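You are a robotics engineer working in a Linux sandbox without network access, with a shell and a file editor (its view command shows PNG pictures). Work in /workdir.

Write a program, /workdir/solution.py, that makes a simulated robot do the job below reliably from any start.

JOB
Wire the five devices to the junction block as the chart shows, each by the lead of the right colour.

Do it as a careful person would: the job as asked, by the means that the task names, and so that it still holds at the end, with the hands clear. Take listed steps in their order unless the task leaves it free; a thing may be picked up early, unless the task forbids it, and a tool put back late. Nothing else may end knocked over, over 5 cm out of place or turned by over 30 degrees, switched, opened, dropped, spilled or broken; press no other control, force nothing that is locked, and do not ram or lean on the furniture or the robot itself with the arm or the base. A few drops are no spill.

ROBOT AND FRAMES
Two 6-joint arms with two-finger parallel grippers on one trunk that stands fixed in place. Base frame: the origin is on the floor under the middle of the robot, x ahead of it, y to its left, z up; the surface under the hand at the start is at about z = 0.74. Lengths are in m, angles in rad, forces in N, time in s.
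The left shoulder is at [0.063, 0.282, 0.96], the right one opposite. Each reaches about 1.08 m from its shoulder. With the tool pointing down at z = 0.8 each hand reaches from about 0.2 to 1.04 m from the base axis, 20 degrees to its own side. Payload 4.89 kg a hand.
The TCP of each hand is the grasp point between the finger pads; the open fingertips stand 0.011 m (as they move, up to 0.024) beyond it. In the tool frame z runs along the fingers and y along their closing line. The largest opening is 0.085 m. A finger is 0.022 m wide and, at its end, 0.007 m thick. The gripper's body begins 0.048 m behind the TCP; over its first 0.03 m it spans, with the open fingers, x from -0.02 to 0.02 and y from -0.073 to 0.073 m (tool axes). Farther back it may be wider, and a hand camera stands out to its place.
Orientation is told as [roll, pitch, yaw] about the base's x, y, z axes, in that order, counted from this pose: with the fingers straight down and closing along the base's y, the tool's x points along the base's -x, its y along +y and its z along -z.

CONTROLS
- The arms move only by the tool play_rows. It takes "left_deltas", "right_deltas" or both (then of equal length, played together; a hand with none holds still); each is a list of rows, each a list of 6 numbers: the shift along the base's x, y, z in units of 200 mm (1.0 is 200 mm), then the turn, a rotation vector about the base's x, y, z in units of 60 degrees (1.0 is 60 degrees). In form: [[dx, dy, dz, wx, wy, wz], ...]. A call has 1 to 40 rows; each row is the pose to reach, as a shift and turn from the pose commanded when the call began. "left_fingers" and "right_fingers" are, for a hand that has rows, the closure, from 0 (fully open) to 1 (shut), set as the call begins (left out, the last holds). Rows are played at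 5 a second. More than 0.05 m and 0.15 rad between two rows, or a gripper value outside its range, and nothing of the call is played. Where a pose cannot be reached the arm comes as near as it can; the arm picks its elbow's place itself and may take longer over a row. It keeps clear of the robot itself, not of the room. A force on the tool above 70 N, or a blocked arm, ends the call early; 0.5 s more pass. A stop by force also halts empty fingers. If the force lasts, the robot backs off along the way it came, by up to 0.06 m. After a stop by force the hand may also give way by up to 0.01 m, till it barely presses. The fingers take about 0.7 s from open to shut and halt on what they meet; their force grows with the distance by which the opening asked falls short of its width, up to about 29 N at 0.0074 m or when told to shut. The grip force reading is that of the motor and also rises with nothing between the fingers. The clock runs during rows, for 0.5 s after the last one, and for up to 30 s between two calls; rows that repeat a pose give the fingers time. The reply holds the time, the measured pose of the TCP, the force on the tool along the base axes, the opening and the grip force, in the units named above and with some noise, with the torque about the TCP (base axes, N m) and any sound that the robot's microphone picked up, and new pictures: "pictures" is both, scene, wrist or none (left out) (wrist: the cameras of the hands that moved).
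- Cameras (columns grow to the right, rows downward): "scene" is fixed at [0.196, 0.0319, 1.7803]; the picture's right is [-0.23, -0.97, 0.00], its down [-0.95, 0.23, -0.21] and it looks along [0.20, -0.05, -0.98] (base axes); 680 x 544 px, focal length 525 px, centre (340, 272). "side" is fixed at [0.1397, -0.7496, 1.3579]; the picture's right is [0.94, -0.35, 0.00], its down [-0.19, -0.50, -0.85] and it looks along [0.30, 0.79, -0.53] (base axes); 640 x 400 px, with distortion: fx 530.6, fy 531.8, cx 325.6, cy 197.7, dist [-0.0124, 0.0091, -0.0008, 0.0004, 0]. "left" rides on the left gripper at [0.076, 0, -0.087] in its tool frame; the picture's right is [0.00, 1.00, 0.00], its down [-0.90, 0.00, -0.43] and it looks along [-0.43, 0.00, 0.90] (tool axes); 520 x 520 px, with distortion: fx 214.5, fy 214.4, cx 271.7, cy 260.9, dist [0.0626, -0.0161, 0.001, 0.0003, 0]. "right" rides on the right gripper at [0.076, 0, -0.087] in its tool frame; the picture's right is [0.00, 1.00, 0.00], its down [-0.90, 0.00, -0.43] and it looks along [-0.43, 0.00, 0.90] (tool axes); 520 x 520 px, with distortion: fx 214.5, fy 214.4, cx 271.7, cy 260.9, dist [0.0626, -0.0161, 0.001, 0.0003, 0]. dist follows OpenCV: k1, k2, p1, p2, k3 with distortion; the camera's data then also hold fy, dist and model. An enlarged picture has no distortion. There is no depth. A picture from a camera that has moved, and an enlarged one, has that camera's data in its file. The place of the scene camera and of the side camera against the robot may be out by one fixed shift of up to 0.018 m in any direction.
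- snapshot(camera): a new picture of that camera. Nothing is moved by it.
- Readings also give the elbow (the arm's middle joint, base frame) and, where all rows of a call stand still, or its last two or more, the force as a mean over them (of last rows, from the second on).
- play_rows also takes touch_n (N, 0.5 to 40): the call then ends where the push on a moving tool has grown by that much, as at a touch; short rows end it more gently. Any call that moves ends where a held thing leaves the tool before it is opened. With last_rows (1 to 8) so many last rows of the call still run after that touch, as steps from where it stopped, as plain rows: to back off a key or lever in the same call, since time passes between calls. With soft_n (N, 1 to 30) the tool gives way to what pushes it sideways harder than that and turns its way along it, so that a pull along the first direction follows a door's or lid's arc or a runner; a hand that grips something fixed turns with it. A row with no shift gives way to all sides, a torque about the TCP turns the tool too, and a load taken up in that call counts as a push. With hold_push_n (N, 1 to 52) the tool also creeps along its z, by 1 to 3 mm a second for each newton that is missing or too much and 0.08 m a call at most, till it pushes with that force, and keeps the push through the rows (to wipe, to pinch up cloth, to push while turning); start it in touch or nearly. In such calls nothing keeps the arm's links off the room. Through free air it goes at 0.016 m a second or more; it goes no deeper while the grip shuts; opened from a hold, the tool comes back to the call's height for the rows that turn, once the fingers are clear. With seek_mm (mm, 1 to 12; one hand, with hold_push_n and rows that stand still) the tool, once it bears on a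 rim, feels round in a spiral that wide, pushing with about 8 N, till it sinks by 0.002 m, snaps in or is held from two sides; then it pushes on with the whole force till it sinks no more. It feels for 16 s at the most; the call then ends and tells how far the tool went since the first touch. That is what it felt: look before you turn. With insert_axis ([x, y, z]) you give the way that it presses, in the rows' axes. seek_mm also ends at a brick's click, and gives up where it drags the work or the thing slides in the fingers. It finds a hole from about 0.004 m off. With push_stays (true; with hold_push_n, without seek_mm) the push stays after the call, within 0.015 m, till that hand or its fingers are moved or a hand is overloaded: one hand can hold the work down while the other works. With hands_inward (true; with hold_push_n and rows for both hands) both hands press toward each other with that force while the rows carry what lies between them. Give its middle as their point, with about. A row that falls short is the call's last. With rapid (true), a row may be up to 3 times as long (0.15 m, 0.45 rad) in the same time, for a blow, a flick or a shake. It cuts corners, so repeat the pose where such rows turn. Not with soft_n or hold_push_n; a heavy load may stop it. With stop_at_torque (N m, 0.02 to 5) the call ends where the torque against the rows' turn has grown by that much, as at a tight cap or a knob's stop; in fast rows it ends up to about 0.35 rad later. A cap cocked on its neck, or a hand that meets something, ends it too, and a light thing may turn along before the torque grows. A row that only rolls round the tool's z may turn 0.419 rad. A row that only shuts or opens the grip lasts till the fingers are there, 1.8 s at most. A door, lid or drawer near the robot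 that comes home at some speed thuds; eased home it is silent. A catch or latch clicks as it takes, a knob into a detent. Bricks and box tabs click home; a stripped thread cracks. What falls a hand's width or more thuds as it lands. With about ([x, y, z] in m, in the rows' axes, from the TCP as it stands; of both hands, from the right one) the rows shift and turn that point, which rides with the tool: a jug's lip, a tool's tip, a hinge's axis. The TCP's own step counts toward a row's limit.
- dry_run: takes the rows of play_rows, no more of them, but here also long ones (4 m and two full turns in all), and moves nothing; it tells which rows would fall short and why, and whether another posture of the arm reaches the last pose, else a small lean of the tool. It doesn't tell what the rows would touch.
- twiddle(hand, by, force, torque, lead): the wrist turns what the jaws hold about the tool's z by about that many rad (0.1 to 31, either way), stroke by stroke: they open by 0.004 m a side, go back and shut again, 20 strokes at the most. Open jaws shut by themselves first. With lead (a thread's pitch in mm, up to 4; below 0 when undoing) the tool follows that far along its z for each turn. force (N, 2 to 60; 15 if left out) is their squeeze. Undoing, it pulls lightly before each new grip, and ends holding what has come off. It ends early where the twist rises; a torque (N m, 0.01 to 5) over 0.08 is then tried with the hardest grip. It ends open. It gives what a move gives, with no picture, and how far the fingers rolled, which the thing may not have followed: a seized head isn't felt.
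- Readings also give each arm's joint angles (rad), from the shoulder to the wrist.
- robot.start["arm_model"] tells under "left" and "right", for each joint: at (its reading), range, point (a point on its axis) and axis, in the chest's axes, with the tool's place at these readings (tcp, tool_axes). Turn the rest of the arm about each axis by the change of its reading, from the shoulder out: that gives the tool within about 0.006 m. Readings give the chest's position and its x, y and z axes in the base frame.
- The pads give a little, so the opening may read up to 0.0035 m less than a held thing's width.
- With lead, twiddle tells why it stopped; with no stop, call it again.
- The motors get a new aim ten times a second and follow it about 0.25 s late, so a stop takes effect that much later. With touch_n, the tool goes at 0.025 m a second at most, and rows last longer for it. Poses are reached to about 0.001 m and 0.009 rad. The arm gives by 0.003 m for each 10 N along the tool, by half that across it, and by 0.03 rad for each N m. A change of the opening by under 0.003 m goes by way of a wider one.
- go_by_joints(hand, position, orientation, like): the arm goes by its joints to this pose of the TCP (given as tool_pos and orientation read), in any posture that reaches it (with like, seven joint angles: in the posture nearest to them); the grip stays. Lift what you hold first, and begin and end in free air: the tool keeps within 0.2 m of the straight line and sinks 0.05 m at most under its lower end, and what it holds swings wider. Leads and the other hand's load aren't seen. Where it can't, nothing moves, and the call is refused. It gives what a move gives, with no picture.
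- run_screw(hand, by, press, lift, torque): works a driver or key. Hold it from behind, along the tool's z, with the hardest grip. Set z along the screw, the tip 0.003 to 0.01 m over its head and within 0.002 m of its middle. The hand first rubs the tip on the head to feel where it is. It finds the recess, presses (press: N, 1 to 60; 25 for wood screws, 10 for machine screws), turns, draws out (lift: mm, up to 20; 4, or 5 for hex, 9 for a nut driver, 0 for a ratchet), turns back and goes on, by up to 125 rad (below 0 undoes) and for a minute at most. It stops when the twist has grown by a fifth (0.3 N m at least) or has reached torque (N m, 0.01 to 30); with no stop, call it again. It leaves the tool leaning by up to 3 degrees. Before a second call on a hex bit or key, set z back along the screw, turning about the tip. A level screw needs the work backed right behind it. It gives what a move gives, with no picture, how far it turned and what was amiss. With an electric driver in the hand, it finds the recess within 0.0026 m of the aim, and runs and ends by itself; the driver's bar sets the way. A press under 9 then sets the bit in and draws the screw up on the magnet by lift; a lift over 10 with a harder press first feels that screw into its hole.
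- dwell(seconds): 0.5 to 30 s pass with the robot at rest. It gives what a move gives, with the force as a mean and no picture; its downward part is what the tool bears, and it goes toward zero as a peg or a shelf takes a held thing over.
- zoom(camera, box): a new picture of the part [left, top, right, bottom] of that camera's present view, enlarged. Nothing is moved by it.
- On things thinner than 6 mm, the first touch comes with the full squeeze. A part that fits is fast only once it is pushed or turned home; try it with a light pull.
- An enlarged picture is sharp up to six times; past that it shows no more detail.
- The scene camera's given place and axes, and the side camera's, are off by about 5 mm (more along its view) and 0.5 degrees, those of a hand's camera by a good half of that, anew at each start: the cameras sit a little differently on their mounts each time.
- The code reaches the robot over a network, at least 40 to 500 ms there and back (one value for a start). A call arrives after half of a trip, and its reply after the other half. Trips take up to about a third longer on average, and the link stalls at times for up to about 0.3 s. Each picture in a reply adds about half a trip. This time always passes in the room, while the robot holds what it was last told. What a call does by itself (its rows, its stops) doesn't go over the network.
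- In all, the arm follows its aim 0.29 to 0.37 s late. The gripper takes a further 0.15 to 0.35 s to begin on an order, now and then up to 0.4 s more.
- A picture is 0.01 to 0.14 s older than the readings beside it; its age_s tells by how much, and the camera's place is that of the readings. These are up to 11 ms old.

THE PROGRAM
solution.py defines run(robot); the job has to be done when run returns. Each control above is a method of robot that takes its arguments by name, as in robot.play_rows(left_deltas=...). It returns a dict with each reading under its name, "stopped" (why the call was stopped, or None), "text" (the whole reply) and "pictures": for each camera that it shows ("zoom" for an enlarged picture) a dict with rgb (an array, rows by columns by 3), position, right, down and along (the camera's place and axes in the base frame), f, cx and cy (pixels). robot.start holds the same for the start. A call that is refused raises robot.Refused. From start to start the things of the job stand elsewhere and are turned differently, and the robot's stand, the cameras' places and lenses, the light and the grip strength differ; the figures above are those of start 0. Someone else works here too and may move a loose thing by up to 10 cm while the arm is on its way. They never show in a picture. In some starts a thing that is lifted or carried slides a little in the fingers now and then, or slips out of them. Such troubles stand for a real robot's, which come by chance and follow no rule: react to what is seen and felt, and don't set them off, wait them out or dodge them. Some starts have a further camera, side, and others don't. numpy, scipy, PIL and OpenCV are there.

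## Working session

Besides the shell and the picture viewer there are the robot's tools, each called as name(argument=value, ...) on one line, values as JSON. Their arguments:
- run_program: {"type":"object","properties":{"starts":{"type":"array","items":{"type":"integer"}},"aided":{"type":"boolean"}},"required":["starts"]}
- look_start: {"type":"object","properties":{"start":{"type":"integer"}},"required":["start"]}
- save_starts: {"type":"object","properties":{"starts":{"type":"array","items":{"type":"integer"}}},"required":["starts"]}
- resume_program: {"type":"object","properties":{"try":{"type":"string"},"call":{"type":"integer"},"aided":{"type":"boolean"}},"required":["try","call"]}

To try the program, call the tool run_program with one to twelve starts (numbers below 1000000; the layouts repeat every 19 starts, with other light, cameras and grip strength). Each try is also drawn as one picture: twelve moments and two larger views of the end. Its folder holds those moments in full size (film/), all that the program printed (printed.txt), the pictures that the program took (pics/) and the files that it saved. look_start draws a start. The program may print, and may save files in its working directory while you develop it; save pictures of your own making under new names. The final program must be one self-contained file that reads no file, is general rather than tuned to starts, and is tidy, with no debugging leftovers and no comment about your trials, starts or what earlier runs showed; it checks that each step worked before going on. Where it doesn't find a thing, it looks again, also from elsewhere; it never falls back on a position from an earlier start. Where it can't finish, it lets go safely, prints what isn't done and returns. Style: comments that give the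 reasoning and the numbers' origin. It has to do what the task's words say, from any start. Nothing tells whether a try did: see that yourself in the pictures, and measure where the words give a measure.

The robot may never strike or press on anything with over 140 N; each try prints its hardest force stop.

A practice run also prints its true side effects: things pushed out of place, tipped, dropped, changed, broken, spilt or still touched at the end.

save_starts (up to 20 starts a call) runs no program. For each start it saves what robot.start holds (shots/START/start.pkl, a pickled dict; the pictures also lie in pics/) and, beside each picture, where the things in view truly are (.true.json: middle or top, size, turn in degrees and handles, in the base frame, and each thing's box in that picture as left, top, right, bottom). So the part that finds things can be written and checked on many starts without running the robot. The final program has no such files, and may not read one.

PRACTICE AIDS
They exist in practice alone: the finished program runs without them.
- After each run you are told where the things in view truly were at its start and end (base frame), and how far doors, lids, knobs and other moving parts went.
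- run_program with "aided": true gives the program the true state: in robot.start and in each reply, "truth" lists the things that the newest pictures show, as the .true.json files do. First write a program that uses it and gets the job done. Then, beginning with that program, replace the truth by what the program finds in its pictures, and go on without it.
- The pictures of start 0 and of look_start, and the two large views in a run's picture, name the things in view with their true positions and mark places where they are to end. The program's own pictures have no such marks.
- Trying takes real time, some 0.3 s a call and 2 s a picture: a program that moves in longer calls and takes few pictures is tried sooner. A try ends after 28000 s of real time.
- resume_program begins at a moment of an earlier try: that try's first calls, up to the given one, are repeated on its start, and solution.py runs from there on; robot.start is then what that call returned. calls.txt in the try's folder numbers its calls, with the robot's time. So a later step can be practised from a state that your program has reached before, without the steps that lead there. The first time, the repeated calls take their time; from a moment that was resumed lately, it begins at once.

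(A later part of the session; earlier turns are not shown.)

```bash
cd /workdir/dev; cat src/10_head.py src/20_row.py
```

```text
"""Wire five devices to a junction block, each by the lead that the chart names."""
import cv2
import numpy as np
from scipy import ndimage
from scipy.optimize import least_squares, minimize
from scipy.spatial.transform import Rotation

HANDS = ("left", "right")
UP = np.array([0.0, 0.0, 1.0])
TABLE_Z = 0.74          # the task's figure; refined from the sockets' height

# A plug along its axis, from the middle of its coloured barrel (measured in enlarged pictures).
BOOT_END, BARREL_END, COLLAR_END, PIN_END = -0.021, 0.011, 0.019, 0.029
BARREL_R, CABLE_R, CABLE_LENGTH = 0.007, 0.00225, 0.5

# The sockets, measured the same way: a hole in a flat silver ring on an upright face.
SOCKET_HEIGHT = 0.04
HOLE_R, RING_INNER_R, RING_OUTER_R = 0.003, 0.0098, 0.0126
PORTS, PORT_PITCH = 8, 0.033


def unit(v):
    return np.asarray(v, float) / np.linalg.norm(v)


def heading(yaw):
    return np.array([np.cos(yaw), np.sin(yaw), 0.0])


def wrap(angle):
    return (angle + np.pi) % (2 * np.pi) - np.pi


def grid(origin, across, down, width, height, res):
    """Points of a plane, one for each pixel of a picture of it."""
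    u, v = np.meshgrid(np.arange(width) * res, np.arange(height) * res)
    return origin + u[..., None] * np.asarray(across) + v[..., None] * np.asarray(down)


def peaks(response, spacing, least):
    """Rows and columns of the local maxima above a level, the highest first."""
    top = (response == ndimage.maximum_filter(response, spacing)) & (response > least)
    found = np.argwhere(top)
    return found[np.argsort(-response[top])]


# ------------------------------------------------------------------ pictures

class Picture:
    """An enlarged picture (so without distortion) and its camera.

    mount holds the camera's errors: shift and turn in its own axes, and share of the focal length.
    """

    def __init__(self, data, mount=np.zeros(7)):
        self.data = data
        self.rgb = np.asarray(data["rgb"], np.float32)
        self.centre = np.array([data["cx"], data["cy"]])
        self.place(mount)

    def place(self, mount):
        axes = np.array([self.data[key] for key in ("right", "down", "along")], float).T
        self.position = np.asarray(self.data["position"]) + axes @ mount[:3]
        self.axes = axes @ Rotation.from_rotvec(mount[3:6]).as_matrix()
        self.f = self.data["f"] * (1 + mount[6])

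    def project(self, points):
        seen = (np.asarray(points) - self.position) @ self.axes
        depth = np.maximum(seen[..., 2:], 1e-3)
        return self.f * seen[..., :2] / depth + self.centre

    def holds(self, points, margin=0):
        pixels = self.project(points)
        size = np.array(self.rgb.shape[1::-1]) - 1
        return ((pixels >= margin) & (pixels <= size - margin)).all(-1)

    def sample(self, points, image=None):
        """The picture's values at an array (rows, columns, 3) of points."""
        pixels = self.project(points).astype(np.float32)
        return cv2.remap(self.rgb if image is None else image, pixels[..., 0], pixels[..., 1],
                         cv2.INTER_LINEAR, borderMode=cv2.BORDER_REPLICATE)

    def onto_level(self, points, z):
        """Where these points appear on the level z."""
        rays = np.asarray(points) - self.position
        return self.position + rays * (z - self.position[2]) / rays[..., 2:]


def gradient(image, sigma):
    smooth = cv2.GaussianBlur(image, (0, 0), sigma)
    return cv2.Sobel(smooth, -1, 1, 0, scale=1 / 8), cv2.Sobel(smooth, -1, 0, 1, scale=1 / 8)


# ------------------------------------------------------------------ the row of sockets

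def ring_kernels(res):
    """Weights on the circles of a socket's edges, with the doubled angle of their normals."""
    n = int(np.ceil(0.015 / res))
    v, u = np.mgrid[-n:n + 1, -n:n + 1] * res
    radius, angle = np.hypot(u, v), np.arctan2(v, u)
    blur = max(0.0004, 0.7 * res)
    weight = sum(np.exp(-0.5 * ((radius - r) / blur) ** 2) * share
                 for r, share in ((HOLE_R, 2.0), (RING_INNER_R, 1.0), (RING_OUTER_R, 1.0)))
    weight /= weight.sum()
    return [(weight * f(2 * angle)).astype(np.float32) for f in (np.cos, np.sin)]


def ring_response(face, res):
    """How well the edges round each pixel of a face's picture run along a socket's circles.

    Only an edge's direction counts, not which side is brighter: the silver ring is lighter than
    the block but darker than the yellow housing. The result is about 1 for a perfect ring.
    """
    gx, gy = gradient(np.log(face + 12), max(0.7, 0.0003 / res))
    along, across = (gx * gx - gy * gy).sum(-1), (2 * gx * gy).sum(-1)
    strength = np.hypot(along, across) + (40 * res) ** 2      # grain stays under 4 % a mm
    cos_kernel, sin_kernel = ring_kernels(res)
    return (cv2.filter2D(along / strength, -1, cos_kernel)
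            + cv2.filter2D(across / strength, -1, sin_kernel))


def face_picture(picture, centre, left, half_width, half_height, res):
    """The upright plane through centre, seen from the front; and the point of each pixel."""
    n, m = int(half_width / res), int(half_height / res)
    points = grid(centre + res * (n * left + m * UP), -left, -UP, 2 * n + 1, 2 * m + 1, res)
    return picture.sample(points), points


def measure_ring(picture, guess, left, reach):
    """The middle of the socket within reach of guess, on guess's plane; None if there is none."""
    res = 0.0002
    face, points = face_picture(picture, guess, left, 0.015 + reach, 0.015 + reach, res)
    if not picture.holds(guess + 0.014 * np.array([left, -left, UP, -UP])).all():
        return None
    edge = int(0.015 / res)
    response = ring_response(face, res)[edge:-edge, edge:-edge]
    v, u = np.unravel_index(response.argmax(), response.shape)
    if response[v, u] < 0.35 or min(u, v) == 0 or max(u, v) == len(response) - 1:
        return None
    top = np.clip(response - 0.85 * response[v, u], 0, None)
    return np.tensordot(top / top.sum(), points[edge:-edge, edge:-edge], 2)


def find_ports(pictures):
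    """The block's eight ports, from left to right, in pictures taken from one place; or None.

    Upright planes are swept over the table at the sockets' height. Eight rings at even steps are
    the block, and their known pitch then gives their distance from the camera.
    """
    res, left = 0.001, np.array([0.0, 1.0, 0.0])
    depths = np.arange(0.42, 0.85, 0.003)
    response = np.zeros((len(depths), 1001), np.float32)
    places = np.zeros(response.shape + (3,))
    for row, x in enumerate(depths):
        for picture in pictures:
            centre = np.array([x, 0.0, TABLE_Z + SOCKET_HEIGHT])
            face, points = face_picture(picture, centre, left, 0.5005, 0.0165, res)
            places[row] = points[16]
            rings = ring_response(face, res)[16] * picture.holds(points[16], 12)
            response[row] = np.maximum(response[row], rings)
    found = peaks(response, (5, 9), 0.2)[:40]
    spots, scores = places[tuple(found.T)], response[tuple(found.T)]
    best, ports = 0.0, None
    for first in spots:
        for last in spots:
            pitch = np.linalg.norm(last - first) / (PORTS - 1)
            if first[1] < last[1] or abs(pitch / PORT_PITCH - 1) > 0.15:
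                continue
            row = np.linspace(first, last, PORTS)
            off = np.linalg.norm(row[:, None] - spots, axis=2)
            score = scores[off.argmin(1)].sum()
            if (off.min(1) < 0.004).all() and score > best:
                eye = pictures[0].position
                best, ports = score, eye + (row - eye) * PORT_PITCH / pitch
    return ports


def find_device_sockets(pictures, ports):
    """The five best rings in line with the ports and beside the block, from left to right."""
    res, left = 0.0005, unit(ports[0] - ports[-1])
    best = 0
    for picture in pictures:
        face, points = face_picture(picture, ports.mean(0), left, 0.55, 0.022, res)
        middle = len(face) // 2
        points = points[middle]
        rings = ring_response(face, res)[middle - 8:middle + 9].max(0)
        best = np.maximum(best, rings * picture.holds(points, 12))
    best[np.abs((points - ports.mean(0)) @ left) < (PORTS + 1) / 2 * PORT_PITCH] = 0
    found = peaks(best, int(0.08 / res), 0.25)[:5, 0]
    return points[np.sort(found)]


def fit_sockets(sightings, guesses):
    """The sockets' places and each hand camera's mounting error, fitted to all sightings.

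    A sighting is (hand, picture, socket's number, pixel). Seen from several sides, a socket fixes
    both its own place and the camera's, which is off by some 3 mm, 0.3 degrees and 1 % in scale.
    """
    spread = np.tile([0.003] * 3 + [0.005] * 3 + [0.01], 2)

    def split(values):
        return dict(zip(HANDS, values[:14].reshape(2, 7))), values[14:].reshape(-1, 3)

    def misses(values):
        mounts, sockets = split(values)
        for hand, picture in {(hand, picture) for hand, picture, _, _ in sightings}:
            picture.place(mounts[hand])
        return np.array([(picture.project(sockets[k]) - pixel) / picture.f
                         * np.linalg.norm(sockets[k] - picture.position)
                         for _, picture, k, pixel in sightings])

    def residuals(values):
        sockets = split(values)[1]
        off = sockets - sockets.mean(0)
        along = unit((off[0] - off[-1]) * [1, 1, 0])
        off_line = off - np.outer(off @ along, along)
        return np.concatenate([misses(values).ravel() / 0.00015, values[:14] / spread,
                               off_line.ravel() / 0.0003, (sockets - guesses).ravel() / 0.05])

    fit = least_squares(residuals, np.concatenate([np.zeros(14), np.ravel(guesses)]),
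                        loss="soft_l1", x_scale=0.001)
    return *split(fit.x), np.median(np.linalg.norm(misses(fit.x), axis=1))


class Row:
    """The sockets from left to right, and the room that the block and the devices take."""

    def __init__(self, sockets, first_port):
        self.sockets = sockets
        self.ports = list(range(first_port, first_port + PORTS))
        self.devices = [k for k in range(len(sockets)) if k not in self.ports]
        self.centre = sockets[self.ports].mean(0)
        self.left = unit((sockets[0] - sockets[-1]) * [1, 1, 0])
        self.inward = np.cross(self.left, UP)
        self.yaw = np.arctan2(self.inward[1], self.inward[0])
        self.table = self.centre[2] - SOCKET_HEIGHT
        self.edge = -np.inf                             # the depth of the table's near edge, once seen
        self.filled = {}                                # socket's number: colour of its plug

    def local(self, points):
        """Depth behind the sockets' face, distance to the left of the block's middle, height."""
        axes = np.array([self.inward, self.left, UP]).T
        return (np.asarray(points) - self.centre + SOCKET_HEIGHT * UP) @ axes

    def point(self, depth, left, height):
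        return self.centre + depth * self.inward + left * self.left + (height - SOCKET_HEIGHT) * UP

    def holding(self, colour):
        return [k for k, own in self.filled.items() if own == colour]

    def seat(self, k):
        """Where the middle of a plug's barrel is when it is home in socket k."""
        return self.sockets[k] - COLLAR_END * self.inward

    def clearance(self, points, but=None):
        """The least distance of the points from the row, the chart and the plugs that are in.

        Sizes are from pictures; every device counts as wide and as tall as the beacon.
        """
        along = self.local(self.sockets)[:, 1]
        boxes = [((0, -0.137, 0), (0.08, 0.137, 0.073)),
                 ((0.08, -0.6, 0), (0.5, 0.6, 0.165)), ((0.14, -0.6, 0), (0.5, 0.6, 0.27))]
        boxes += [((0, along[k] - 0.034, 0), (0.08, along[k] + 0.034, 0.165)) for k in self.devices]
        boxes += [((-0.055, along[k] - 0.007, 0.03), (0, along[k] + 0.007, 0.047))
                  for k in self.filled if k != but]
        low, high = np.array(boxes, float).transpose(1, 0, 2)
        points = self.local(points).reshape(-1, 1, 3)
        points = points[points[:, 0, 0] > -0.1]
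        outside = np.maximum(np.maximum(low - points, points - high), 0)
        return np.linalg.norm(outside, axis=2).min(initial=0.045)
```

```bash
cd /workdir/dev; cat src/30_table.py src/40_arm.py
```

```text
# ------------------------------------------------------------------ the leads on the table

# Each lead's tint against the table: log of red/green and of blue/green, less the table's own.
# Taking the table off removes the light's strength and the camera's colour cast.
TINTS = {"yellow": (0.04, -1.2), "blue": (-0.55, 0.7), "red": (0.9, 0.04),
         "green": (-0.84, -0.29), "white": (-0.13, 0.15)}


def ramp(values, low, high):
    return np.clip((values - low) / (high - low), 0, 1)


def tint(logs):
    return logs[..., [0, 2]] - logs[..., 1:2]


def colour_shares(logs):
    """For each lead, how far (0 to 1) each pixel has its colour; logs are taken against the table."""
    shares = {}
    for colour, own in TINTS.items():
        size = np.hypot(*own)
        along = tint(logs) @ unit(own)
        aside = np.abs(tint(logs) @ unit([own[1], -own[0]]))
        if colour == "white":       # 0.8 lighter than the table, but with hardly a tint
            share = (ramp(logs[..., 1], 0.2, 0.5) * ramp(along, 0.02, 0.1)
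                     * ramp(np.hypot(along - size, aside), 0.3, 0.2))
        else:
            share = ramp(along / size, 0.3, 0.55) * ramp(aside / np.maximum(along, 0.1), 0.7, 0.4)
        shares[colour] = share.astype(np.float32)
    return shares


def disc(radius):
    size = 2 * int(round(radius)) + 1
    return cv2.getStructuringElement(cv2.MORPH_ELLIPSE, (size, size))


def patch(along, aside, radius):
    """Points (along, aside, up) on the upper side of a cylinder."""
    return np.array([(s, t, np.sqrt(max(radius ** 2 - t * t, 0))) for s in along for t in aside])


class Plug:
    def __init__(self, colour, centre, yaw, score=0.0):
        self.colour, self.centre, self.yaw, self.score = colour, centre, wrap(yaw), score
        self.axis = heading(yaw)
        self.side = np.cross(UP, self.axis)

    def points(self, local):
        return self.centre + np.asarray(local) @ np.array([self.axis, self.side, UP])


class TableView:
    """A plan of a part of the table, from pictures taken at one place, and the plugs on it."""

    # What a plug looks like: (mask, points, weight). The boot and the cable tell rear from front.
    LOOK = (("own", patch(np.linspace(-0.009, 0.009, 7), np.linspace(-0.0055, 0.0055, 5), BARREL_R), 1.0),
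            ("own", patch(np.linspace(-0.008, 0.008, 5), (-0.0095, 0.0095), 0), -0.3),
            ("own", patch((0.0135, 0.016), (-0.005, -0.003, 0.003, 0.005), BARREL_R), -0.2),
            ("dark", patch((-0.019, -0.017, -0.015), (-0.0015, 0, 0.0015), 0.0035), 0.4),
            ("own", patch((-0.029, -0.026, -0.0235), (0,), 0), 0.2))

    def __init__(self, pictures, row, low, high, res):
        self.pictures, self.row, self.res = pictures, row, res
        self.origin = np.array([low[0], low[1], row.table + 0.004])
        width, height = ((np.asarray(high) - low)[:2] / res).astype(int)
        points = grid(self.origin, (1, 0, 0), (0, 1, 0), width, height, res)
        self.rgb = np.zeros((height, width, 3), np.float32)
        self.seen = np.zeros((height, width), bool)
        for picture in pictures:
            held = picture.holds(points, 1)
            self.rgb[held] = picture.sample(points)[held]
            self.seen |= held
        self.depth = row.local(points)[..., 0]
        self.seen &= (self.depth < 0) & (self.depth > row.edge)
        logs = np.log(self.rgb + 8) - np.log(self.bare_table() + 8)
        logs[~self.seen] = 0
        self.shares = colour_shares(logs)
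        self.dark = (ramp(-logs.max(-1), 0.2, 0.55) * ramp(tint(logs) @ unit(TINTS["white"]), -0.05, 0.05)
                     ).astype(np.float32)
        for k, colour in row.filled.items():            # only the loose plugs are sought
            for mask in (self.shares[colour], self.dark):
                self.paint(mask, Plug(colour, row.seat(k), row.yaw), 0.002, 0.0)
        self.plugs = [plug for colour in TINTS for plug in self.find_plugs(colour)]

    def bare_table(self):
        """The table without the leads: a median over 5 cm, which follows the arms' shadows."""
        filled = self.rgb.astype(np.uint8)
        filled[~self.seen] = np.median(filled[self.seen], 0) if self.seen.any() else 0
        small = cv2.resize(filled, None, fx=self.res / 0.002, fy=self.res / 0.002,
                           interpolation=cv2.INTER_AREA)
        return cv2.resize(cv2.medianBlur(small, 25), filled.shape[1::-1]).astype(np.float32)

    def near_edge(self):
        """The depth of the table's near edge: the sharpest change of tint along the whole row."""
        depths = np.arange(-0.44, -0.15, 0.003)
        strips = [self.seen & (np.abs(self.depth - depth) < 0.0015) for depth in depths]
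        depths, tints = zip(*[(depth, np.median(tint(np.log(self.rgb[strip] + 8)), 0))
                              for depth, strip in zip(depths, strips) if strip.sum() > 300])
        change = np.linalg.norm(np.subtract(tints[2:], tints[:-2]), axis=1)
        return depths[change.argmax() + 2] if change.max() > 0.1 else depths[0]

    def pixels(self, points):
        return (self.pictures[0].onto_level(points, self.origin[2]) - self.origin)[..., :2] / self.res

    def at(self, mask, points):
        pixels = np.moveaxis(self.pixels(points), -1, 0)
        return ndimage.map_coordinates(mask, pixels[::-1], np.float32, order=1)

    def paint(self, mask, plug, swell, value):
        """Set a mask to this value where the plug, thicker by swell, appears."""
        rings = ((BOOT_END, 0.003), (-BARREL_END, BARREL_R), (COLLAR_END, BARREL_R), (PIN_END, 0.0025))
        outline = [(s, (r + swell) * np.cos(turn), (r + swell) * np.sin(turn))
                   for s, r in rings for turn in np.arange(12) * np.pi / 6]
        corners = np.round(self.pixels(plug.points(outline))).astype(np.int32)
        cv2.fillConvexPoly(mask, cv2.convexHull(corners), value)

    def likeness(self, colour, centres, yaws):
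        """How well a plug fits at each of these places; 1.6 at the most."""
        cos, sin = np.cos(yaws)[:, None], np.sin(yaws)[:, None]
        total = 0
        for mask, local, weight in self.LOOK:
            s, t, up = local.T
            points = centres[:, None] + np.stack([s * cos - t * sin, s * sin + t * cos, up + 0 * cos], -1)
            total += weight * self.at(self.dark if mask == "dark" else self.shares[colour], points).mean(1)
        return total

    def find_plugs(self, colour):
        """The plugs of this colour that lie on the table, two at the most."""
        kernel = disc(0.0055 / self.res).astype(np.float32)
        thick = cv2.filter2D(self.shares[colour], -1, kernel / kernel.sum())
        fits = []
        for v, u in peaks(cv2.GaussianBlur(thick, (0, 0), 0.001 / self.res), int(0.007 / self.res), 0.55)[:12]:
            spot = self.origin + self.res * np.array([u, v, 0])
            spot = self.pictures[0].onto_level(spot, self.row.table + 0.011) - 0.004 * UP
            best = np.array([0.0, 0.0, 0.0])
            for reach, step, turn, turn_step in ((0.008, 0.002, np.pi, 0.17), (0.002, 0.0005, 0.2, 0.04)):
                shifts, turns = np.arange(-reach, 1.01 * reach, step), np.arange(-turn, turn, turn_step)
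                tries = best + np.stack(np.meshgrid(shifts, shifts, turns), -1).reshape(-1, 3)
                scores = self.likeness(colour, spot + tries * [1, 1, 0], tries[:, 2])
                best = tries[scores > scores.max() - 0.01]
                best = best[np.abs(wrap(best[:, 2] - best[0, 2])) < 0.5].mean(0)
            fits.append(Plug(colour, spot + best * [1, 1, 0], best[2], scores.max()))
        plugs = []
        for plug in sorted(fits, key=lambda fit: -fit.score):
            if plug.score > 0.95 and all(np.linalg.norm(plug.centre - other.centre) > 0.012 for other in plugs):
                plugs.append(plug)
        return plugs[:2 - len(self.row.holding(colour))]


    def trace(self, colour, start, yaw):
        """The course of a cable from start on: points 5 mm apart, and the heading at each.

        Many courses are followed at once, and bends cost, so the best runs straight over crossings.
        """
        mask = cv2.GaussianBlur(self.shares[colour], (0, 0), 0.001 / self.res)
        turns = np.linspace(-0.36, 0.36, 9)
        courses, scores = np.array([[[start[0], start[1], self.row.table + CABLE_R, yaw]]]), np.zeros(1)
        best, best_score = courses[0], 0.0
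        for _ in range(int(CABLE_LENGTH / 0.005)):
            ends = np.repeat(courses[:, -1], len(turns), 0)
            bends = np.tile(turns, len(courses))
            ends[:, 3] += bends
            ends[:, :2] += 0.005 * np.c_[np.cos(ends[:, 3]), np.sin(ends[:, 3])]
            scores = np.repeat(scores, len(turns)) + self.at(mask, ends[:, :3]) - 0.3 - 2 * bends ** 2
            order = np.argsort(-scores)
            distinct = np.unique(np.round(ends[order] / [0.002, 0.002, 1, 0.15]), axis=0, return_index=True)[1]
            kept = order[np.sort(distinct)[:200]]
            courses = np.concatenate([courses[kept // len(turns)], ends[kept, None]], 1)
            scores = scores[kept]
            if scores[0] > best_score:
                best, best_score = courses[0], scores[0]
            elif scores[0] < best_score - 3:            # nothing for 5 cm
                break
        return best[:, :3], best[:, 3]

    def on_cable(self, colour, point, yaw):
        """The nearest point of a cable that runs about this way, and its heading; or None."""
        mask = cv2.GaussianBlur(self.shares[colour], (0, 0), 0.0015 / self.res)
        side, along = np.cross(UP, heading(yaw)), np.linspace(-0.012, 0.012, 9)[:, None]
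        fits = [(self.at(mask, point + off * side + along * heading(yaw + turn)).mean() - 8 * abs(off), off, turn)
                for off in np.arange(-0.025, 0.025, 0.001) for turn in np.arange(-0.5, 0.51, 0.1)]
        score, off, turn = max(fits)
        return (point + off * side, yaw + turn) if score > 0.35 else None

    def clutter(self, colour=None, but=None):
        """A mask of the cables (1; save for one colour's) and of the plugs (2; but for one)."""
        mask = np.max([share for own, share in self.shares.items() if own != colour], 0)
        for plug in self.plugs:
            if plug is not but:
                self.paint(mask, plug, 0.0, 2.0)
        if but:
            self.paint(mask, but, 0.001, 0.0)
        return mask

# ------------------------------------------------------------------ the arms

CAMERA = np.array([0.076, 0.0, -0.087])         # in the tool's axes, as the task gives them
CAMERA_AXES = np.array([[0.0, 1.0, 0.0], [-0.903, 0.0, -0.43], [-0.43, 0.0, 0.903]]).T
OPEN = 0.085


class Pose:
    """Where a hand is. With a positive lean it stands back from its fingertips, like a pen."""

    def __init__(self, position, yaw=0.0, lean=0.0, roll=0.0):
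        self.position = np.array(position, float)
        self.yaw, self.lean, self.roll = yaw, lean, roll
        self.values = np.append(self.position, (yaw, lean, roll))
        self.turn = Rotation.from_euler("xyz", [roll, -lean, yaw])
        self.axes = self.turn.as_matrix() * [-1, 1, -1]

    def shifted(self, by):
        return Pose(self.position + by, self.yaw, self.lean, self.roll)

    def raised_to(self, z):
        return self.shifted(max(z - self.position[2], 0) * UP)

    def points(self, local):
        return self.position + np.asarray(local) @ self.axes.T

    def local(self, points):
        return (np.asarray(points) - self.position) @ self.axes


def placed(local, point, yaw, lean):
    """The pose that brings a point given in the tool's axes to this place."""
    return Pose(point - Pose(np.zeros(3), yaw, lean).points(local), yaw, lean)


def viewpoint(target, distance, tilt, yaw, lean):
    """The pose from which the camera sees target at this distance and tilt from the vertical."""
    return placed(CAMERA, target - distance * (np.sin(tilt) * heading(yaw) - np.cos(tilt) * UP), yaw, lean)


def steps(way, step, turn):
    """Poses along a way from its first pose on, no farther apart than step and turn."""
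    poses = []
    for start, end in zip(way, way[1:]):
        change = end.values - start.values
        count = max(np.linalg.norm(change[:3]) / step, np.linalg.norm(change[3:]) / turn, 1)
        poses += [Pose(values[:3], *values[3:])
                  for values in np.linspace(start.values, end.values, int(np.ceil(count)) + 1)[1:]]
    return poses


def hand_outline(opening):
    """Points on the outside of a hand, in the tool's axes; its sizes are measured in pictures."""
    half = opening / 2
    # z, and there the half sizes in x and y: pads, fingers, knuckles, body, wrist
    sections = np.array([(0.024, 0.011, half + 0.007), (0.017, 0.011, half + 0.014),
                         (-0.005, 0.011, half + 0.014), (-0.02, 0.014, half + 0.033),
                         (-0.07, 0.02, max(0.068, half + 0.033)), (-0.105, 0.0375, 0.043),
                         (-0.2, 0.045, 0.045), (-0.26, 0.06, 0.06)])[::-1]
    z = np.union1d(sections[:, 0], np.arange(-0.26, 0.024, 0.015))
    x, y = (np.interp(z, sections[:, 0], sections[:, k]) for k in (1, 2))
    body = [np.c_[a * x, b * y, z] for a in (-1, 1) for b in (-1, -0.5, 0, 0.5, 1)]
    corners = np.array([(a, b, c) for a in (-1, 1) for b in (-1, 1) for c in (-1, 1)])
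    camera = [0.081, 0, -0.1] + 0.017 * corners
    front_box = [-0.042, 0, -0.104] + corners * [0.013, 0.018, 0.019]
    return np.vstack(body + [camera, front_box])


class Arm:
    """One arm with its hand and camera."""

    def __init__(self, robot, hand):
        self.robot, self.hand = robot, hand
        self.side = 1 if hand == "left" else -1
        self.lens = robot.start["pictures"][hand]
        self.mount = np.zeros(7)
        self.sounds = []
        self.pose, self.aim = Pose(np.zeros(3)), np.zeros(3)
        self.read(robot.start)

    def read(self, reply):
        roll, pitch, yaw = reply[f"{self.hand}_orientation"]
        yaw = self.pose.yaw + wrap(yaw - self.pose.yaw)     # the wrist can turn beyond a half turn
        self.pose = Pose(reply[f"{self.hand}_tool_pos"], yaw, -pitch, roll)
        self.force = np.array(reply[f"{self.hand}_wrist_force"])
        self.width = reply[f"{self.hand}_grip_width"]
        self.sounds += [sound for sound in ("snap", "pop") if sound in str(reply.get("heard"))]
        # Rows count from the aim of the last call. The hand misses that by 0.6 mm at random and
        # gives way under load, so the aim is reckoned up, and drawn to the readings in free air.
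        miss = self.pose.position - self.aim
        if reply["stopped"] or np.linalg.norm(miss) > 0.01:
            self.aim = self.pose.position
        elif np.linalg.norm(self.force) < 2:
            self.aim = self.aim + 0.25 * miss

    def rows(self, poses):
        rows = [np.append((pose.position - self.aim) / 0.2,
                          (pose.turn * self.pose.turn.inv()).as_rotvec() / (np.pi / 3)).tolist()
                for pose in poses]
        return {f"{self.hand}_deltas": rows}

    def reaches(self, way):
        poses = steps([self.pose] + way, 0.3, 0.8)
        return "fall short" not in self.robot.dry_run(**self.rows(poses))["text"]

    def move(self, way, opening=None, step=0.04, turn=0.13, rest=1, **options):
        """Go through these poses, and stay at the last for rest rows; False if it was stopped."""
        if opening is not None:
            options[f"{self.hand}_fingers"] = 1 - opening / OPEN
        poses = steps([self.pose.shifted(self.aim - self.pose.position)] + way, step, turn) + way[-1:] * rest
        for first in range(0, len(poses), 38):
            reply = self.robot.play_rows(**self.rows(poses[first:first + 38]), **options)
            self.aim = poses[first:first + 38][-1].position
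            self.read(reply)
            if reply["stopped"]:
                return False
        return True

    def grip(self, opening):
        """Set the fingers without moving the hand; six rows give them time to get there."""
        self.read(self.robot.play_rows(**{f"{self.hand}_deltas": [[0.0] * 6] * 6,
                                          f"{self.hand}_fingers": 1 - opening / OPEN}))

    def zoom(self, left, top, size):
        left, top = np.clip(np.round([left, top]), 0, len(self.lens["rgb"]) - size).astype(int).tolist()
        reply = self.robot.zoom(camera=self.hand, box=[left, top, left + size, top + size])
        self.sounds += [sound for sound in ("snap", "pop") if sound in str(reply.get("heard"))]
        return Picture(reply["pictures"]["zoom"], self.mount)

    def look(self, target, size):
        """An enlarged picture of size by size pixels of the camera's view, round a point."""
        x, y, z = (self.pose.local(target) - CAMERA) @ CAMERA_AXES
        off = self.lens["f"] * np.array([x, y]) / z - size / 2
        return self.zoom(self.lens["cx"] + off[0], self.lens["cy"] + off[1], size)
```

```bash
cd /workdir/dev; cat src/45_grips.py src/50_job.py
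```

```text
# ------------------------------------------------------------------ where to take hold

HEEL = np.array([0.011, 0.0, 0.024])    # the fingertips' edge that is lowest when the hand leans back
FINGER = 0.007                          # a fingertip's thickness
# With less lean the gripper's body meets the tall devices; with more, the pads hold too little.
LEAN = 0.42


class Grip:
    """A place for the open fingers on the table, on either side of something round.

    Each finger keeps the widest gap that leaves it clear of other leads. crowding tells how much
    of them is still under or between the fingers: 0 is nothing, 1 is all over.
    """

    def __init__(self, view, clutter, point, yaw, lean, radius):
        axis, side = heading(yaw), np.cross(UP, heading(yaw))
        point = np.array([point[0], point[1], view.row.table + CABLE_R])
        gaps, self.crowding = [], 0.0
        for sign in (1, -1):
            aside = radius + np.arange(0.002, 0.0145, 0.001)
            under = view.at(clutter, point + np.linspace(-0.011, 0.011, 12)[:, None, None] * axis
                            + sign * aside[:, None] * side).mean(0)
            costs = {gap: np.sort(under[aside < radius + gap + FINGER + 0.0015])[-3:].mean()
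                     for gap in (0.0055, 0.0035, 0.002)}
            gaps.append(min(costs, key=lambda gap: costs[gap] - 10 * gap))
            self.crowding = max(self.crowding, costs[gaps[-1]])
        self.opening = 2 * radius + sum(gaps)
        heel = point - 0.007 * axis + (gaps[0] - gaps[1]) / 2 * side
        heel[2] = view.row.table + 0.0007
        self.pose = placed(HEEL, heel, yaw, lean)
        self.room = view.row.clearance(self.pose.points(hand_outline(self.opening)))


def cable_grip(view, clutter, point, yaw, turn):
    """A pinch of a cable that runs along yaw, with the hand turned by turn against it."""
    return Grip(view, clutter, point, wrap(yaw + turn), 0.12, CABLE_R + 0.014 * abs(np.sin(turn)))


class FreeEnd:
    """The end of a lead that has to be laid elsewhere before its plug can be taken.

    points run along its cable from the free plug on, and yaws are their headings toward it. If
    that plug is not in sight (it may hang over the edge), they are traced from the other plug.
    """

    def __init__(self, view, colour, plug=None, other=None):
        self.view, self.row, self.colour, self.plug = view, view.row, colour, plug
        self.anchors = [self.row.seat(k) + BOOT_END * self.row.inward for k in self.row.holding(colour)]
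        if plug:
            self.points, yaws = view.trace(colour, plug.points([BOOT_END, 0, 0]), plug.yaw + np.pi)
            self.yaws = yaws + np.pi
            self.beyond = 0.005 * np.arange(len(yaws))
        else:
            start = view.pictures[0].onto_level(self.anchors[0], self.row.table)
            points, yaws = view.trace(colour, start, self.row.yaw + np.pi)
            self.points, self.yaws = points[::-1], yaws[::-1]
            self.beyond = np.maximum(CABLE_LENGTH - 0.005 * np.arange(len(yaws))[::-1], 0)
        self.clutter = view.clutter(colour)

    def pinches(self):
        """Where the cable can be pinched, as (number of the point, turn); the best come first."""
        options = []
        for i in range(5, len(self.points) - 3, 2):
            if sum(cost < 0.005 * i for cost, _, _ in options) > 6:
                break
            if (self.row.local(self.points[i])[0] < self.row.edge + 0.025
                    or self.anchors and self.beyond[i] > CABLE_LENGTH - 0.12):
                continue
            for turn in (0, 0.6, -0.6, np.pi, np.pi + 0.6, np.pi - 0.6):
                grip = cable_grip(self.view, self.clutter, self.points[i], self.yaws[i], turn)
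                if grip.room > 0.008:
                    options.append((0.005 * i + 0.4 * grip.crowding + 0.1 * abs(np.sin(turn))
                                    + 0.02 * abs(grip.pose.yaw), i, turn))
        return [option[1:] for option in sorted(options)]

    def way(self, i, pose, turn):
        """The poses by which a hand that pinches point i at pose lays the plug on a clear spot.

        The cable is stiff and the table slippery, so what is beyond the pinch keeps its shape.
        """
        row, pinch = self.row, self.points[i]
        plug = self.plug or Plug(self.colour, pinch + (self.beyond[i] - BOOT_END) * heading(self.yaws[i]), self.yaws[i])
        length = np.linalg.norm((plug.centre - pinch)[:2])
        depth, along = np.meshgrid(np.arange(row.edge + 0.1, -0.1, 0.02), np.arange(-0.4, 0.41, 0.02))
        spots = row.point(depth.reshape(-1, 1), along.reshape(-1, 1), CABLE_R)
        crowd = cv2.GaussianBlur(self.clutter, (0, 0), 0.018 / self.view.res)
        distance = np.linalg.norm(spots - plug.centre, axis=1)
        spot_cost = 2.5 * self.view.at(crowd, spots) + 0.6 * np.abs(distance - 0.07) + 0.5 * np.abs(depth.ravel() + 0.17)
        options = []
        for swing in np.arange(-2.0, 2.1, 0.25):
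            rotation = Rotation.from_euler("z", swing)
            toward = rotation.apply(plug.centre - pinch) * [1, 1, 0]
            ends = spots - toward
            # Lifted by about its length the end hangs free; it is laid out as the hand comes down.
            tops = ends + max(1 - 0.07 / length, 0) * toward + 0.8 * length * UP
            cost = spot_cost + 0.06 * abs(swing) + 0.3 * max(abs(wrap(plug.yaw + swing - row.yaw)) - 1.5, 0)
            for anchor in self.anchors:
                span = np.maximum(np.linalg.norm(ends - anchor, axis=1), np.linalg.norm(tops - anchor, axis=1))
                cost = cost + 20 * np.maximum(span - (CABLE_LENGTH - self.beyond[i] - 0.03), 0)
            rest = [pinch] if self.anchors else self.points
            depths = row.local(ends)[:, :1] + rotation.apply(np.subtract(rest, pinch)) @ row.inward
            cost = cost + 3 * (np.maximum(row.edge + 0.04 - depths.min(1), 0) + np.maximum(depths.max(1) + 0.06, 0))
            options += [(cost[n], swing, tops[n], ends[n]) for n in np.argsort(cost)[:5]]
        for _, swing, top, end in sorted(options, key=lambda option: option[0]):
            # The pads have turned a cable that they met askew; that turn is taken back.
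            yaw = pose.yaw + swing - wrap(2 * turn) / 2
            way = [placed(pose.local(pinch), point, yaw, pose.lean) for point in (top, end + 0.008 * UP)]
            if all(row.clearance(step.points(hand_outline(0.02))) > 0.01 for step in way):
                return way
        return None

# ------------------------------------------------------------------ the job

class Job:
    def __init__(self, robot):
        self.arms = [Arm(robot, hand) for hand in HANDS]
        self.arm = self.arms[1]
        self.row = None
        self.wiring = {}                        # colour: the numbers of its two sockets
        self.failures = dict.fromkeys(TINTS, 0)

    # ---- moving about

    def park(self):
        self.go(Pose((0.3, 0.62 * self.arm.side, 1.1)), OPEN, rest=0)

    def use(self, arm):
        """Only one arm at a time is over the table."""
        if arm is not self.arm:
            self.park()
        self.arm = arm

    def go(self, target, opening=None, step=0.04, rest=2):
        """Move to a pose by the lowest way on which the hand keeps clear of the row."""
        start, way = self.arm.pose, [target]
        if self.row:
            outline = hand_outline(max(self.arm.width, opening or 0))
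            rooms = [self.row.clearance(pose.points(outline)) for pose in (start, target)]
            for height in (0.0, 0.12, 0.16, 0.21, 0.33):
                z = self.row.table + height
                way = [start.raised_to(z), target.raised_to(z), target]
                if all(self.row.clearance(pose.points(outline)) > min(*rooms, 0.025) - 0.001
                       for pose in steps([start] + way, 0.02, 0.15)):
                    break
        return self.arm.move(way, opening, step, rest=rest)

    def choose_arm(self, way):
        """Use an arm that reaches all these poses; False if neither does.

        A wrist turns 2 rad toward its own side at the most; else the nearer arm is the better.
        """
        yaw = way[0].yaw
        side = -yaw if abs(yaw) > 1.75 else np.mean([pose.position[1] for pose in way]) + 0.1 * self.arm.side
        for arm in sorted(self.arms, key=lambda arm: -side * arm.side):
            self.use(arm)
            if arm.reaches(way):
                return True
        return False

    # ---- looking

    def survey(self):
        """Find the sockets, and with their help the errors of the two hand cameras."""
        self.use(self.arms[0])
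        self.go(Pose((0.42, 0, 1.0), 0, 0.75), OPEN)
        ports = find_ports([self.arm.zoom(left, 50, 280) for left in (0, 240)])
        centre, left = ports.mean(0), unit((ports[0] - ports[-1]) * [1, 1, 0])
        yaw = np.arctan2(-left[0], left[1])
        pictures = []
        for arm in self.arms:
            self.use(arm)
            for along, turn, lean in ((0.04, 0.55, 0.45), (0.0, -0.55, 0.85), (0.29, 0.5, 0.85), (0.29, -0.5, 0.45)):
                target = centre + arm.side * along * left
                self.go(viewpoint(target, 0.26, 0.3 + lean, yaw + arm.side * turn, lean))
                pictures.append((arm.hand, arm.look(target, 270)))

        def refine(sockets):
            rings = [(hand, picture, k, measure_ring(picture, socket, left, 0.012))
                     for hand, picture in pictures for k, socket in enumerate(sockets)]
            return fit_sockets([(hand, picture, k, picture.project(ring))
                                for hand, picture, k, ring in rings if ring is not None], sockets)

        ports = refine(ports)[1]
        devices = find_device_sockets([picture for _, picture in pictures], ports)
        first = int(((devices - centre) @ left > 0).sum())
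        mounts, sockets, miss = refine(np.insert(devices, first, ports, 0))
        for arm in self.arms:
            arm.mount = mounts[arm.hand]
        self.row = Row(sockets, first)
        print("row", *sockets[[0, 4, -1]], round(miss, 5))

    def read_chart(self):
        for device, colour, port in zip(self.row.devices, ("yellow", "blue", "red", "green", "white"), (2, 5, 7, 3, 6)):
            self.wiring[colour] = sorted((device, self.row.ports[port - 1]))

    def overview(self, along=0.0):
        self.go(Pose(self.row.point(-0.17, along, 0.34), self.row.yaw, 0.1), OPEN)
        middle = self.row.point(-0.2, along, 0)
        return TableView([self.arm.zoom(left, 15, 280) for left in (0, 240)], self.row,
                         middle - [0.24, 0.55, 0], middle + [0.24, 0.55, 0], 0.001)

    def close_view(self, point, yaw):
        """A look from straight above, where the height of a thing does not shift its place."""
        self.go(viewpoint(point, 0.29, 0.0, yaw, 0.0), OPEN)
        return TableView([self.arm.look(point, 130)], self.row, point - 0.09, point + 0.09, 0.0005)

    # ---- handling

    def take(self, grip, least, most, squeeze=0.0):
        """Lower the fingers to the table and shut them; True if they hold something that wide."""
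        arm = self.arm
        self.go(grip.pose.shifted(0.05 * UP), grip.opening, rest=1)
        arm.move([grip.pose.shifted(0.022 * UP)], rest=1)
        arm.move([grip.pose], step=0.002, rest=2, touch_n=4)
        high = arm.pose.position[2] - grip.pose.position[2]
        print("   take high", round(high, 4), "force", arm.force)
        if high < 0.006:
            arm.grip(squeeze)
            print("   width", arm.width)
            if least < arm.width < most:
                return True
        self.let_go(grip.opening)
        return False

    def let_go(self, opening):
        self.arm.grip(opening)
        self.arm.move([self.arm.pose.shifted(-0.06 * self.arm.pose.axes[:, 2])], step=0.02, rest=0)

    def socket_for(self, plug, view):
        """The left plug of a pair goes to the left socket, so that the cable gets no loop."""
        free = [k for k in self.wiring[plug.colour] if k not in self.row.filled]
        others = [other for other in view.plugs if other.colour == plug.colour and other is not plug]
        return free[-1] if others and (others[0].centre - plug.centre) @ plug.side > 0 else free[0]

    def plug_grip(self, plug, view):
        return Grip(view, view.clutter(but=plug), plug.centre, plug.yaw, LEAN, BARREL_R)

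    def connect(self, plug, view):
        """Take a plug and put it in. False if it lies so that it can't be taken for that."""
        k, grip = self.socket_for(plug, view), self.plug_grip(plug, view)
        print(f"{plug.colour} plug", plug.centre, round(plug.yaw, 2), "to", k, "room", round(grip.room, 3), "crowding", round(grip.crowding, 2))
        ready = placed(grip.pose.local(plug.centre), self.row.seat(k) - 0.02 * self.row.inward, self.row.yaw, LEAN)
        if grip.room < 0.004 or not self.choose_arm([grip.pose.shifted(0.15 * UP), grip.pose, ready]):
            return False
        view = self.close_view(plug.centre, plug.yaw)
        near = [other for other in view.plugs
                if other.colour == plug.colour and np.linalg.norm(other.centre - plug.centre) < 0.012]
        if not near:
            print("   gone")
            return True
        plug = near[0]
        grip = self.plug_grip(plug, view)
        print("   close", plug.centre, round(plug.yaw, 2), round(plug.score, 2), "room", round(grip.room, 3), "crowding", round(grip.crowding, 2), grip.opening)
        if grip.room < 0.004 or grip.crowding > 0.35 or not self.take(grip, 0.012, 0.0155):
            return False
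        held = self.arm.pose.local(plug.centre) * [1, 0, 1]
        self.arm.zoom(220, 235, 105)
        self.arm.move([self.arm.pose.shifted(0.06 * UP)], step=0.02, rest=0)
        if self.insert(plug.colour, k, held):
            self.row.filled[k] = plug.colour
        self.let_go(0.024)
        return True

    def insert(self, colour, k, held):
        arm, row = self.arm, self.row
        home = placed(held, row.seat(k), row.yaw, LEAN)
        self.go(home.shifted(-0.06 * row.inward + 0.03 * UP), rest=0)
        arm.move([home.shifted(-0.018 * row.inward)], step=0.02, rest=2)
        print("   ready", arm.width, arm.force, arm.pose.position - home.position)
        arm.zoom(220, 235, 105)
        arm.sounds.clear()
        arm.move([home.shifted(0.005 * row.inward)], step=0.001, rest=2, touch_n=15)
        print("   pushed", arm.width, arm.force, arm.pose.position - home.position, arm.sounds)
        done = "snap" in arm.sounds
        arm.move([arm.pose.shifted(0.0003 * (arm.force @ row.inward) * row.inward)], rest=1)
        print("   eased", arm.force, arm.pose.position - home.position, arm.sounds)
        return done

    def shift(self, end):
        """Pinch a lead's cable and lay its free end on a clear spot."""
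        for i, turn in end.pinches()[:6]:
            grip = cable_grip(end.view, end.clutter, end.points[i], end.yaws[i], turn)
            way = end.way(i, grip.pose, turn)
            if not way or not self.choose_arm([grip.pose.shifted(0.15 * UP), grip.pose] + way):
                continue
            print("   shift", end.colour, "traced", len(end.points), "pinch", i, round(turn, 1), grip.pose.values, "way", way[0].values, way[1].values)
            view = self.close_view(end.points[i], grip.pose.yaw)
            found = view.on_cable(end.colour, end.points[i], end.yaws[i])
            if not found:
                print("   no cable there")
                return
            grip = cable_grip(view, view.clutter(end.colour), *found, turn)
            grip.pose = Pose(grip.pose.position, self.arm.pose.yaw + wrap(grip.pose.yaw - self.arm.pose.yaw), grip.pose.lean)
            if grip.room > 0.003 and self.take(grip, 0.002, 0.012, 0.001):
                self.arm.move([self.arm.pose.shifted(0.02 * UP)], step=0.02, rest=0)
                self.go(way[0], step=0.02, rest=4)
                self.arm.move(way[1:], step=0.02)
                print("   width", self.arm.width)
                self.let_go(0.02)
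            return
        print("   no pinch")

    def wire(self):
        row = self.row
        row.edge = self.overview().near_edge()
        print("edge", row.edge)
        for _ in range(24):
            if len(row.filled) == 2 * len(self.wiring):
                break
            view = self.overview()
            todo = [colour for colour in self.wiring if len(row.holding(colour)) < 2]
            nearest = {colour: max((plug for plug in view.plugs if plug.colour == colour), default=None,
                                   key=lambda plug: row.local(plug.centre)[0]) for colour in todo}
            todo = [colour for colour in todo if nearest[colour] or row.holding(colour)]
            if not todo:
                print("no plugs")
                break
            colour = max(todo, key=lambda colour: (len(row.holding(colour)) or row.local(nearest[colour].centre)[0])
                         - 0.5 * max(self.failures[colour] - 1, 0))
            plug = nearest[colour]
            before = len(row.filled)
            if not plug or not self.connect(plug, view):
                self.shift(FreeEnd(view, colour, plug))
            self.failures[colour] = self.failures[colour] + 1 if len(row.filled) == before else 0


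def run(robot):
    job = Job(robot)
    job.survey()
    job.read_chart()
    job.wire()
    job.overview()
    job.park()
    print(job.row.filled)
```

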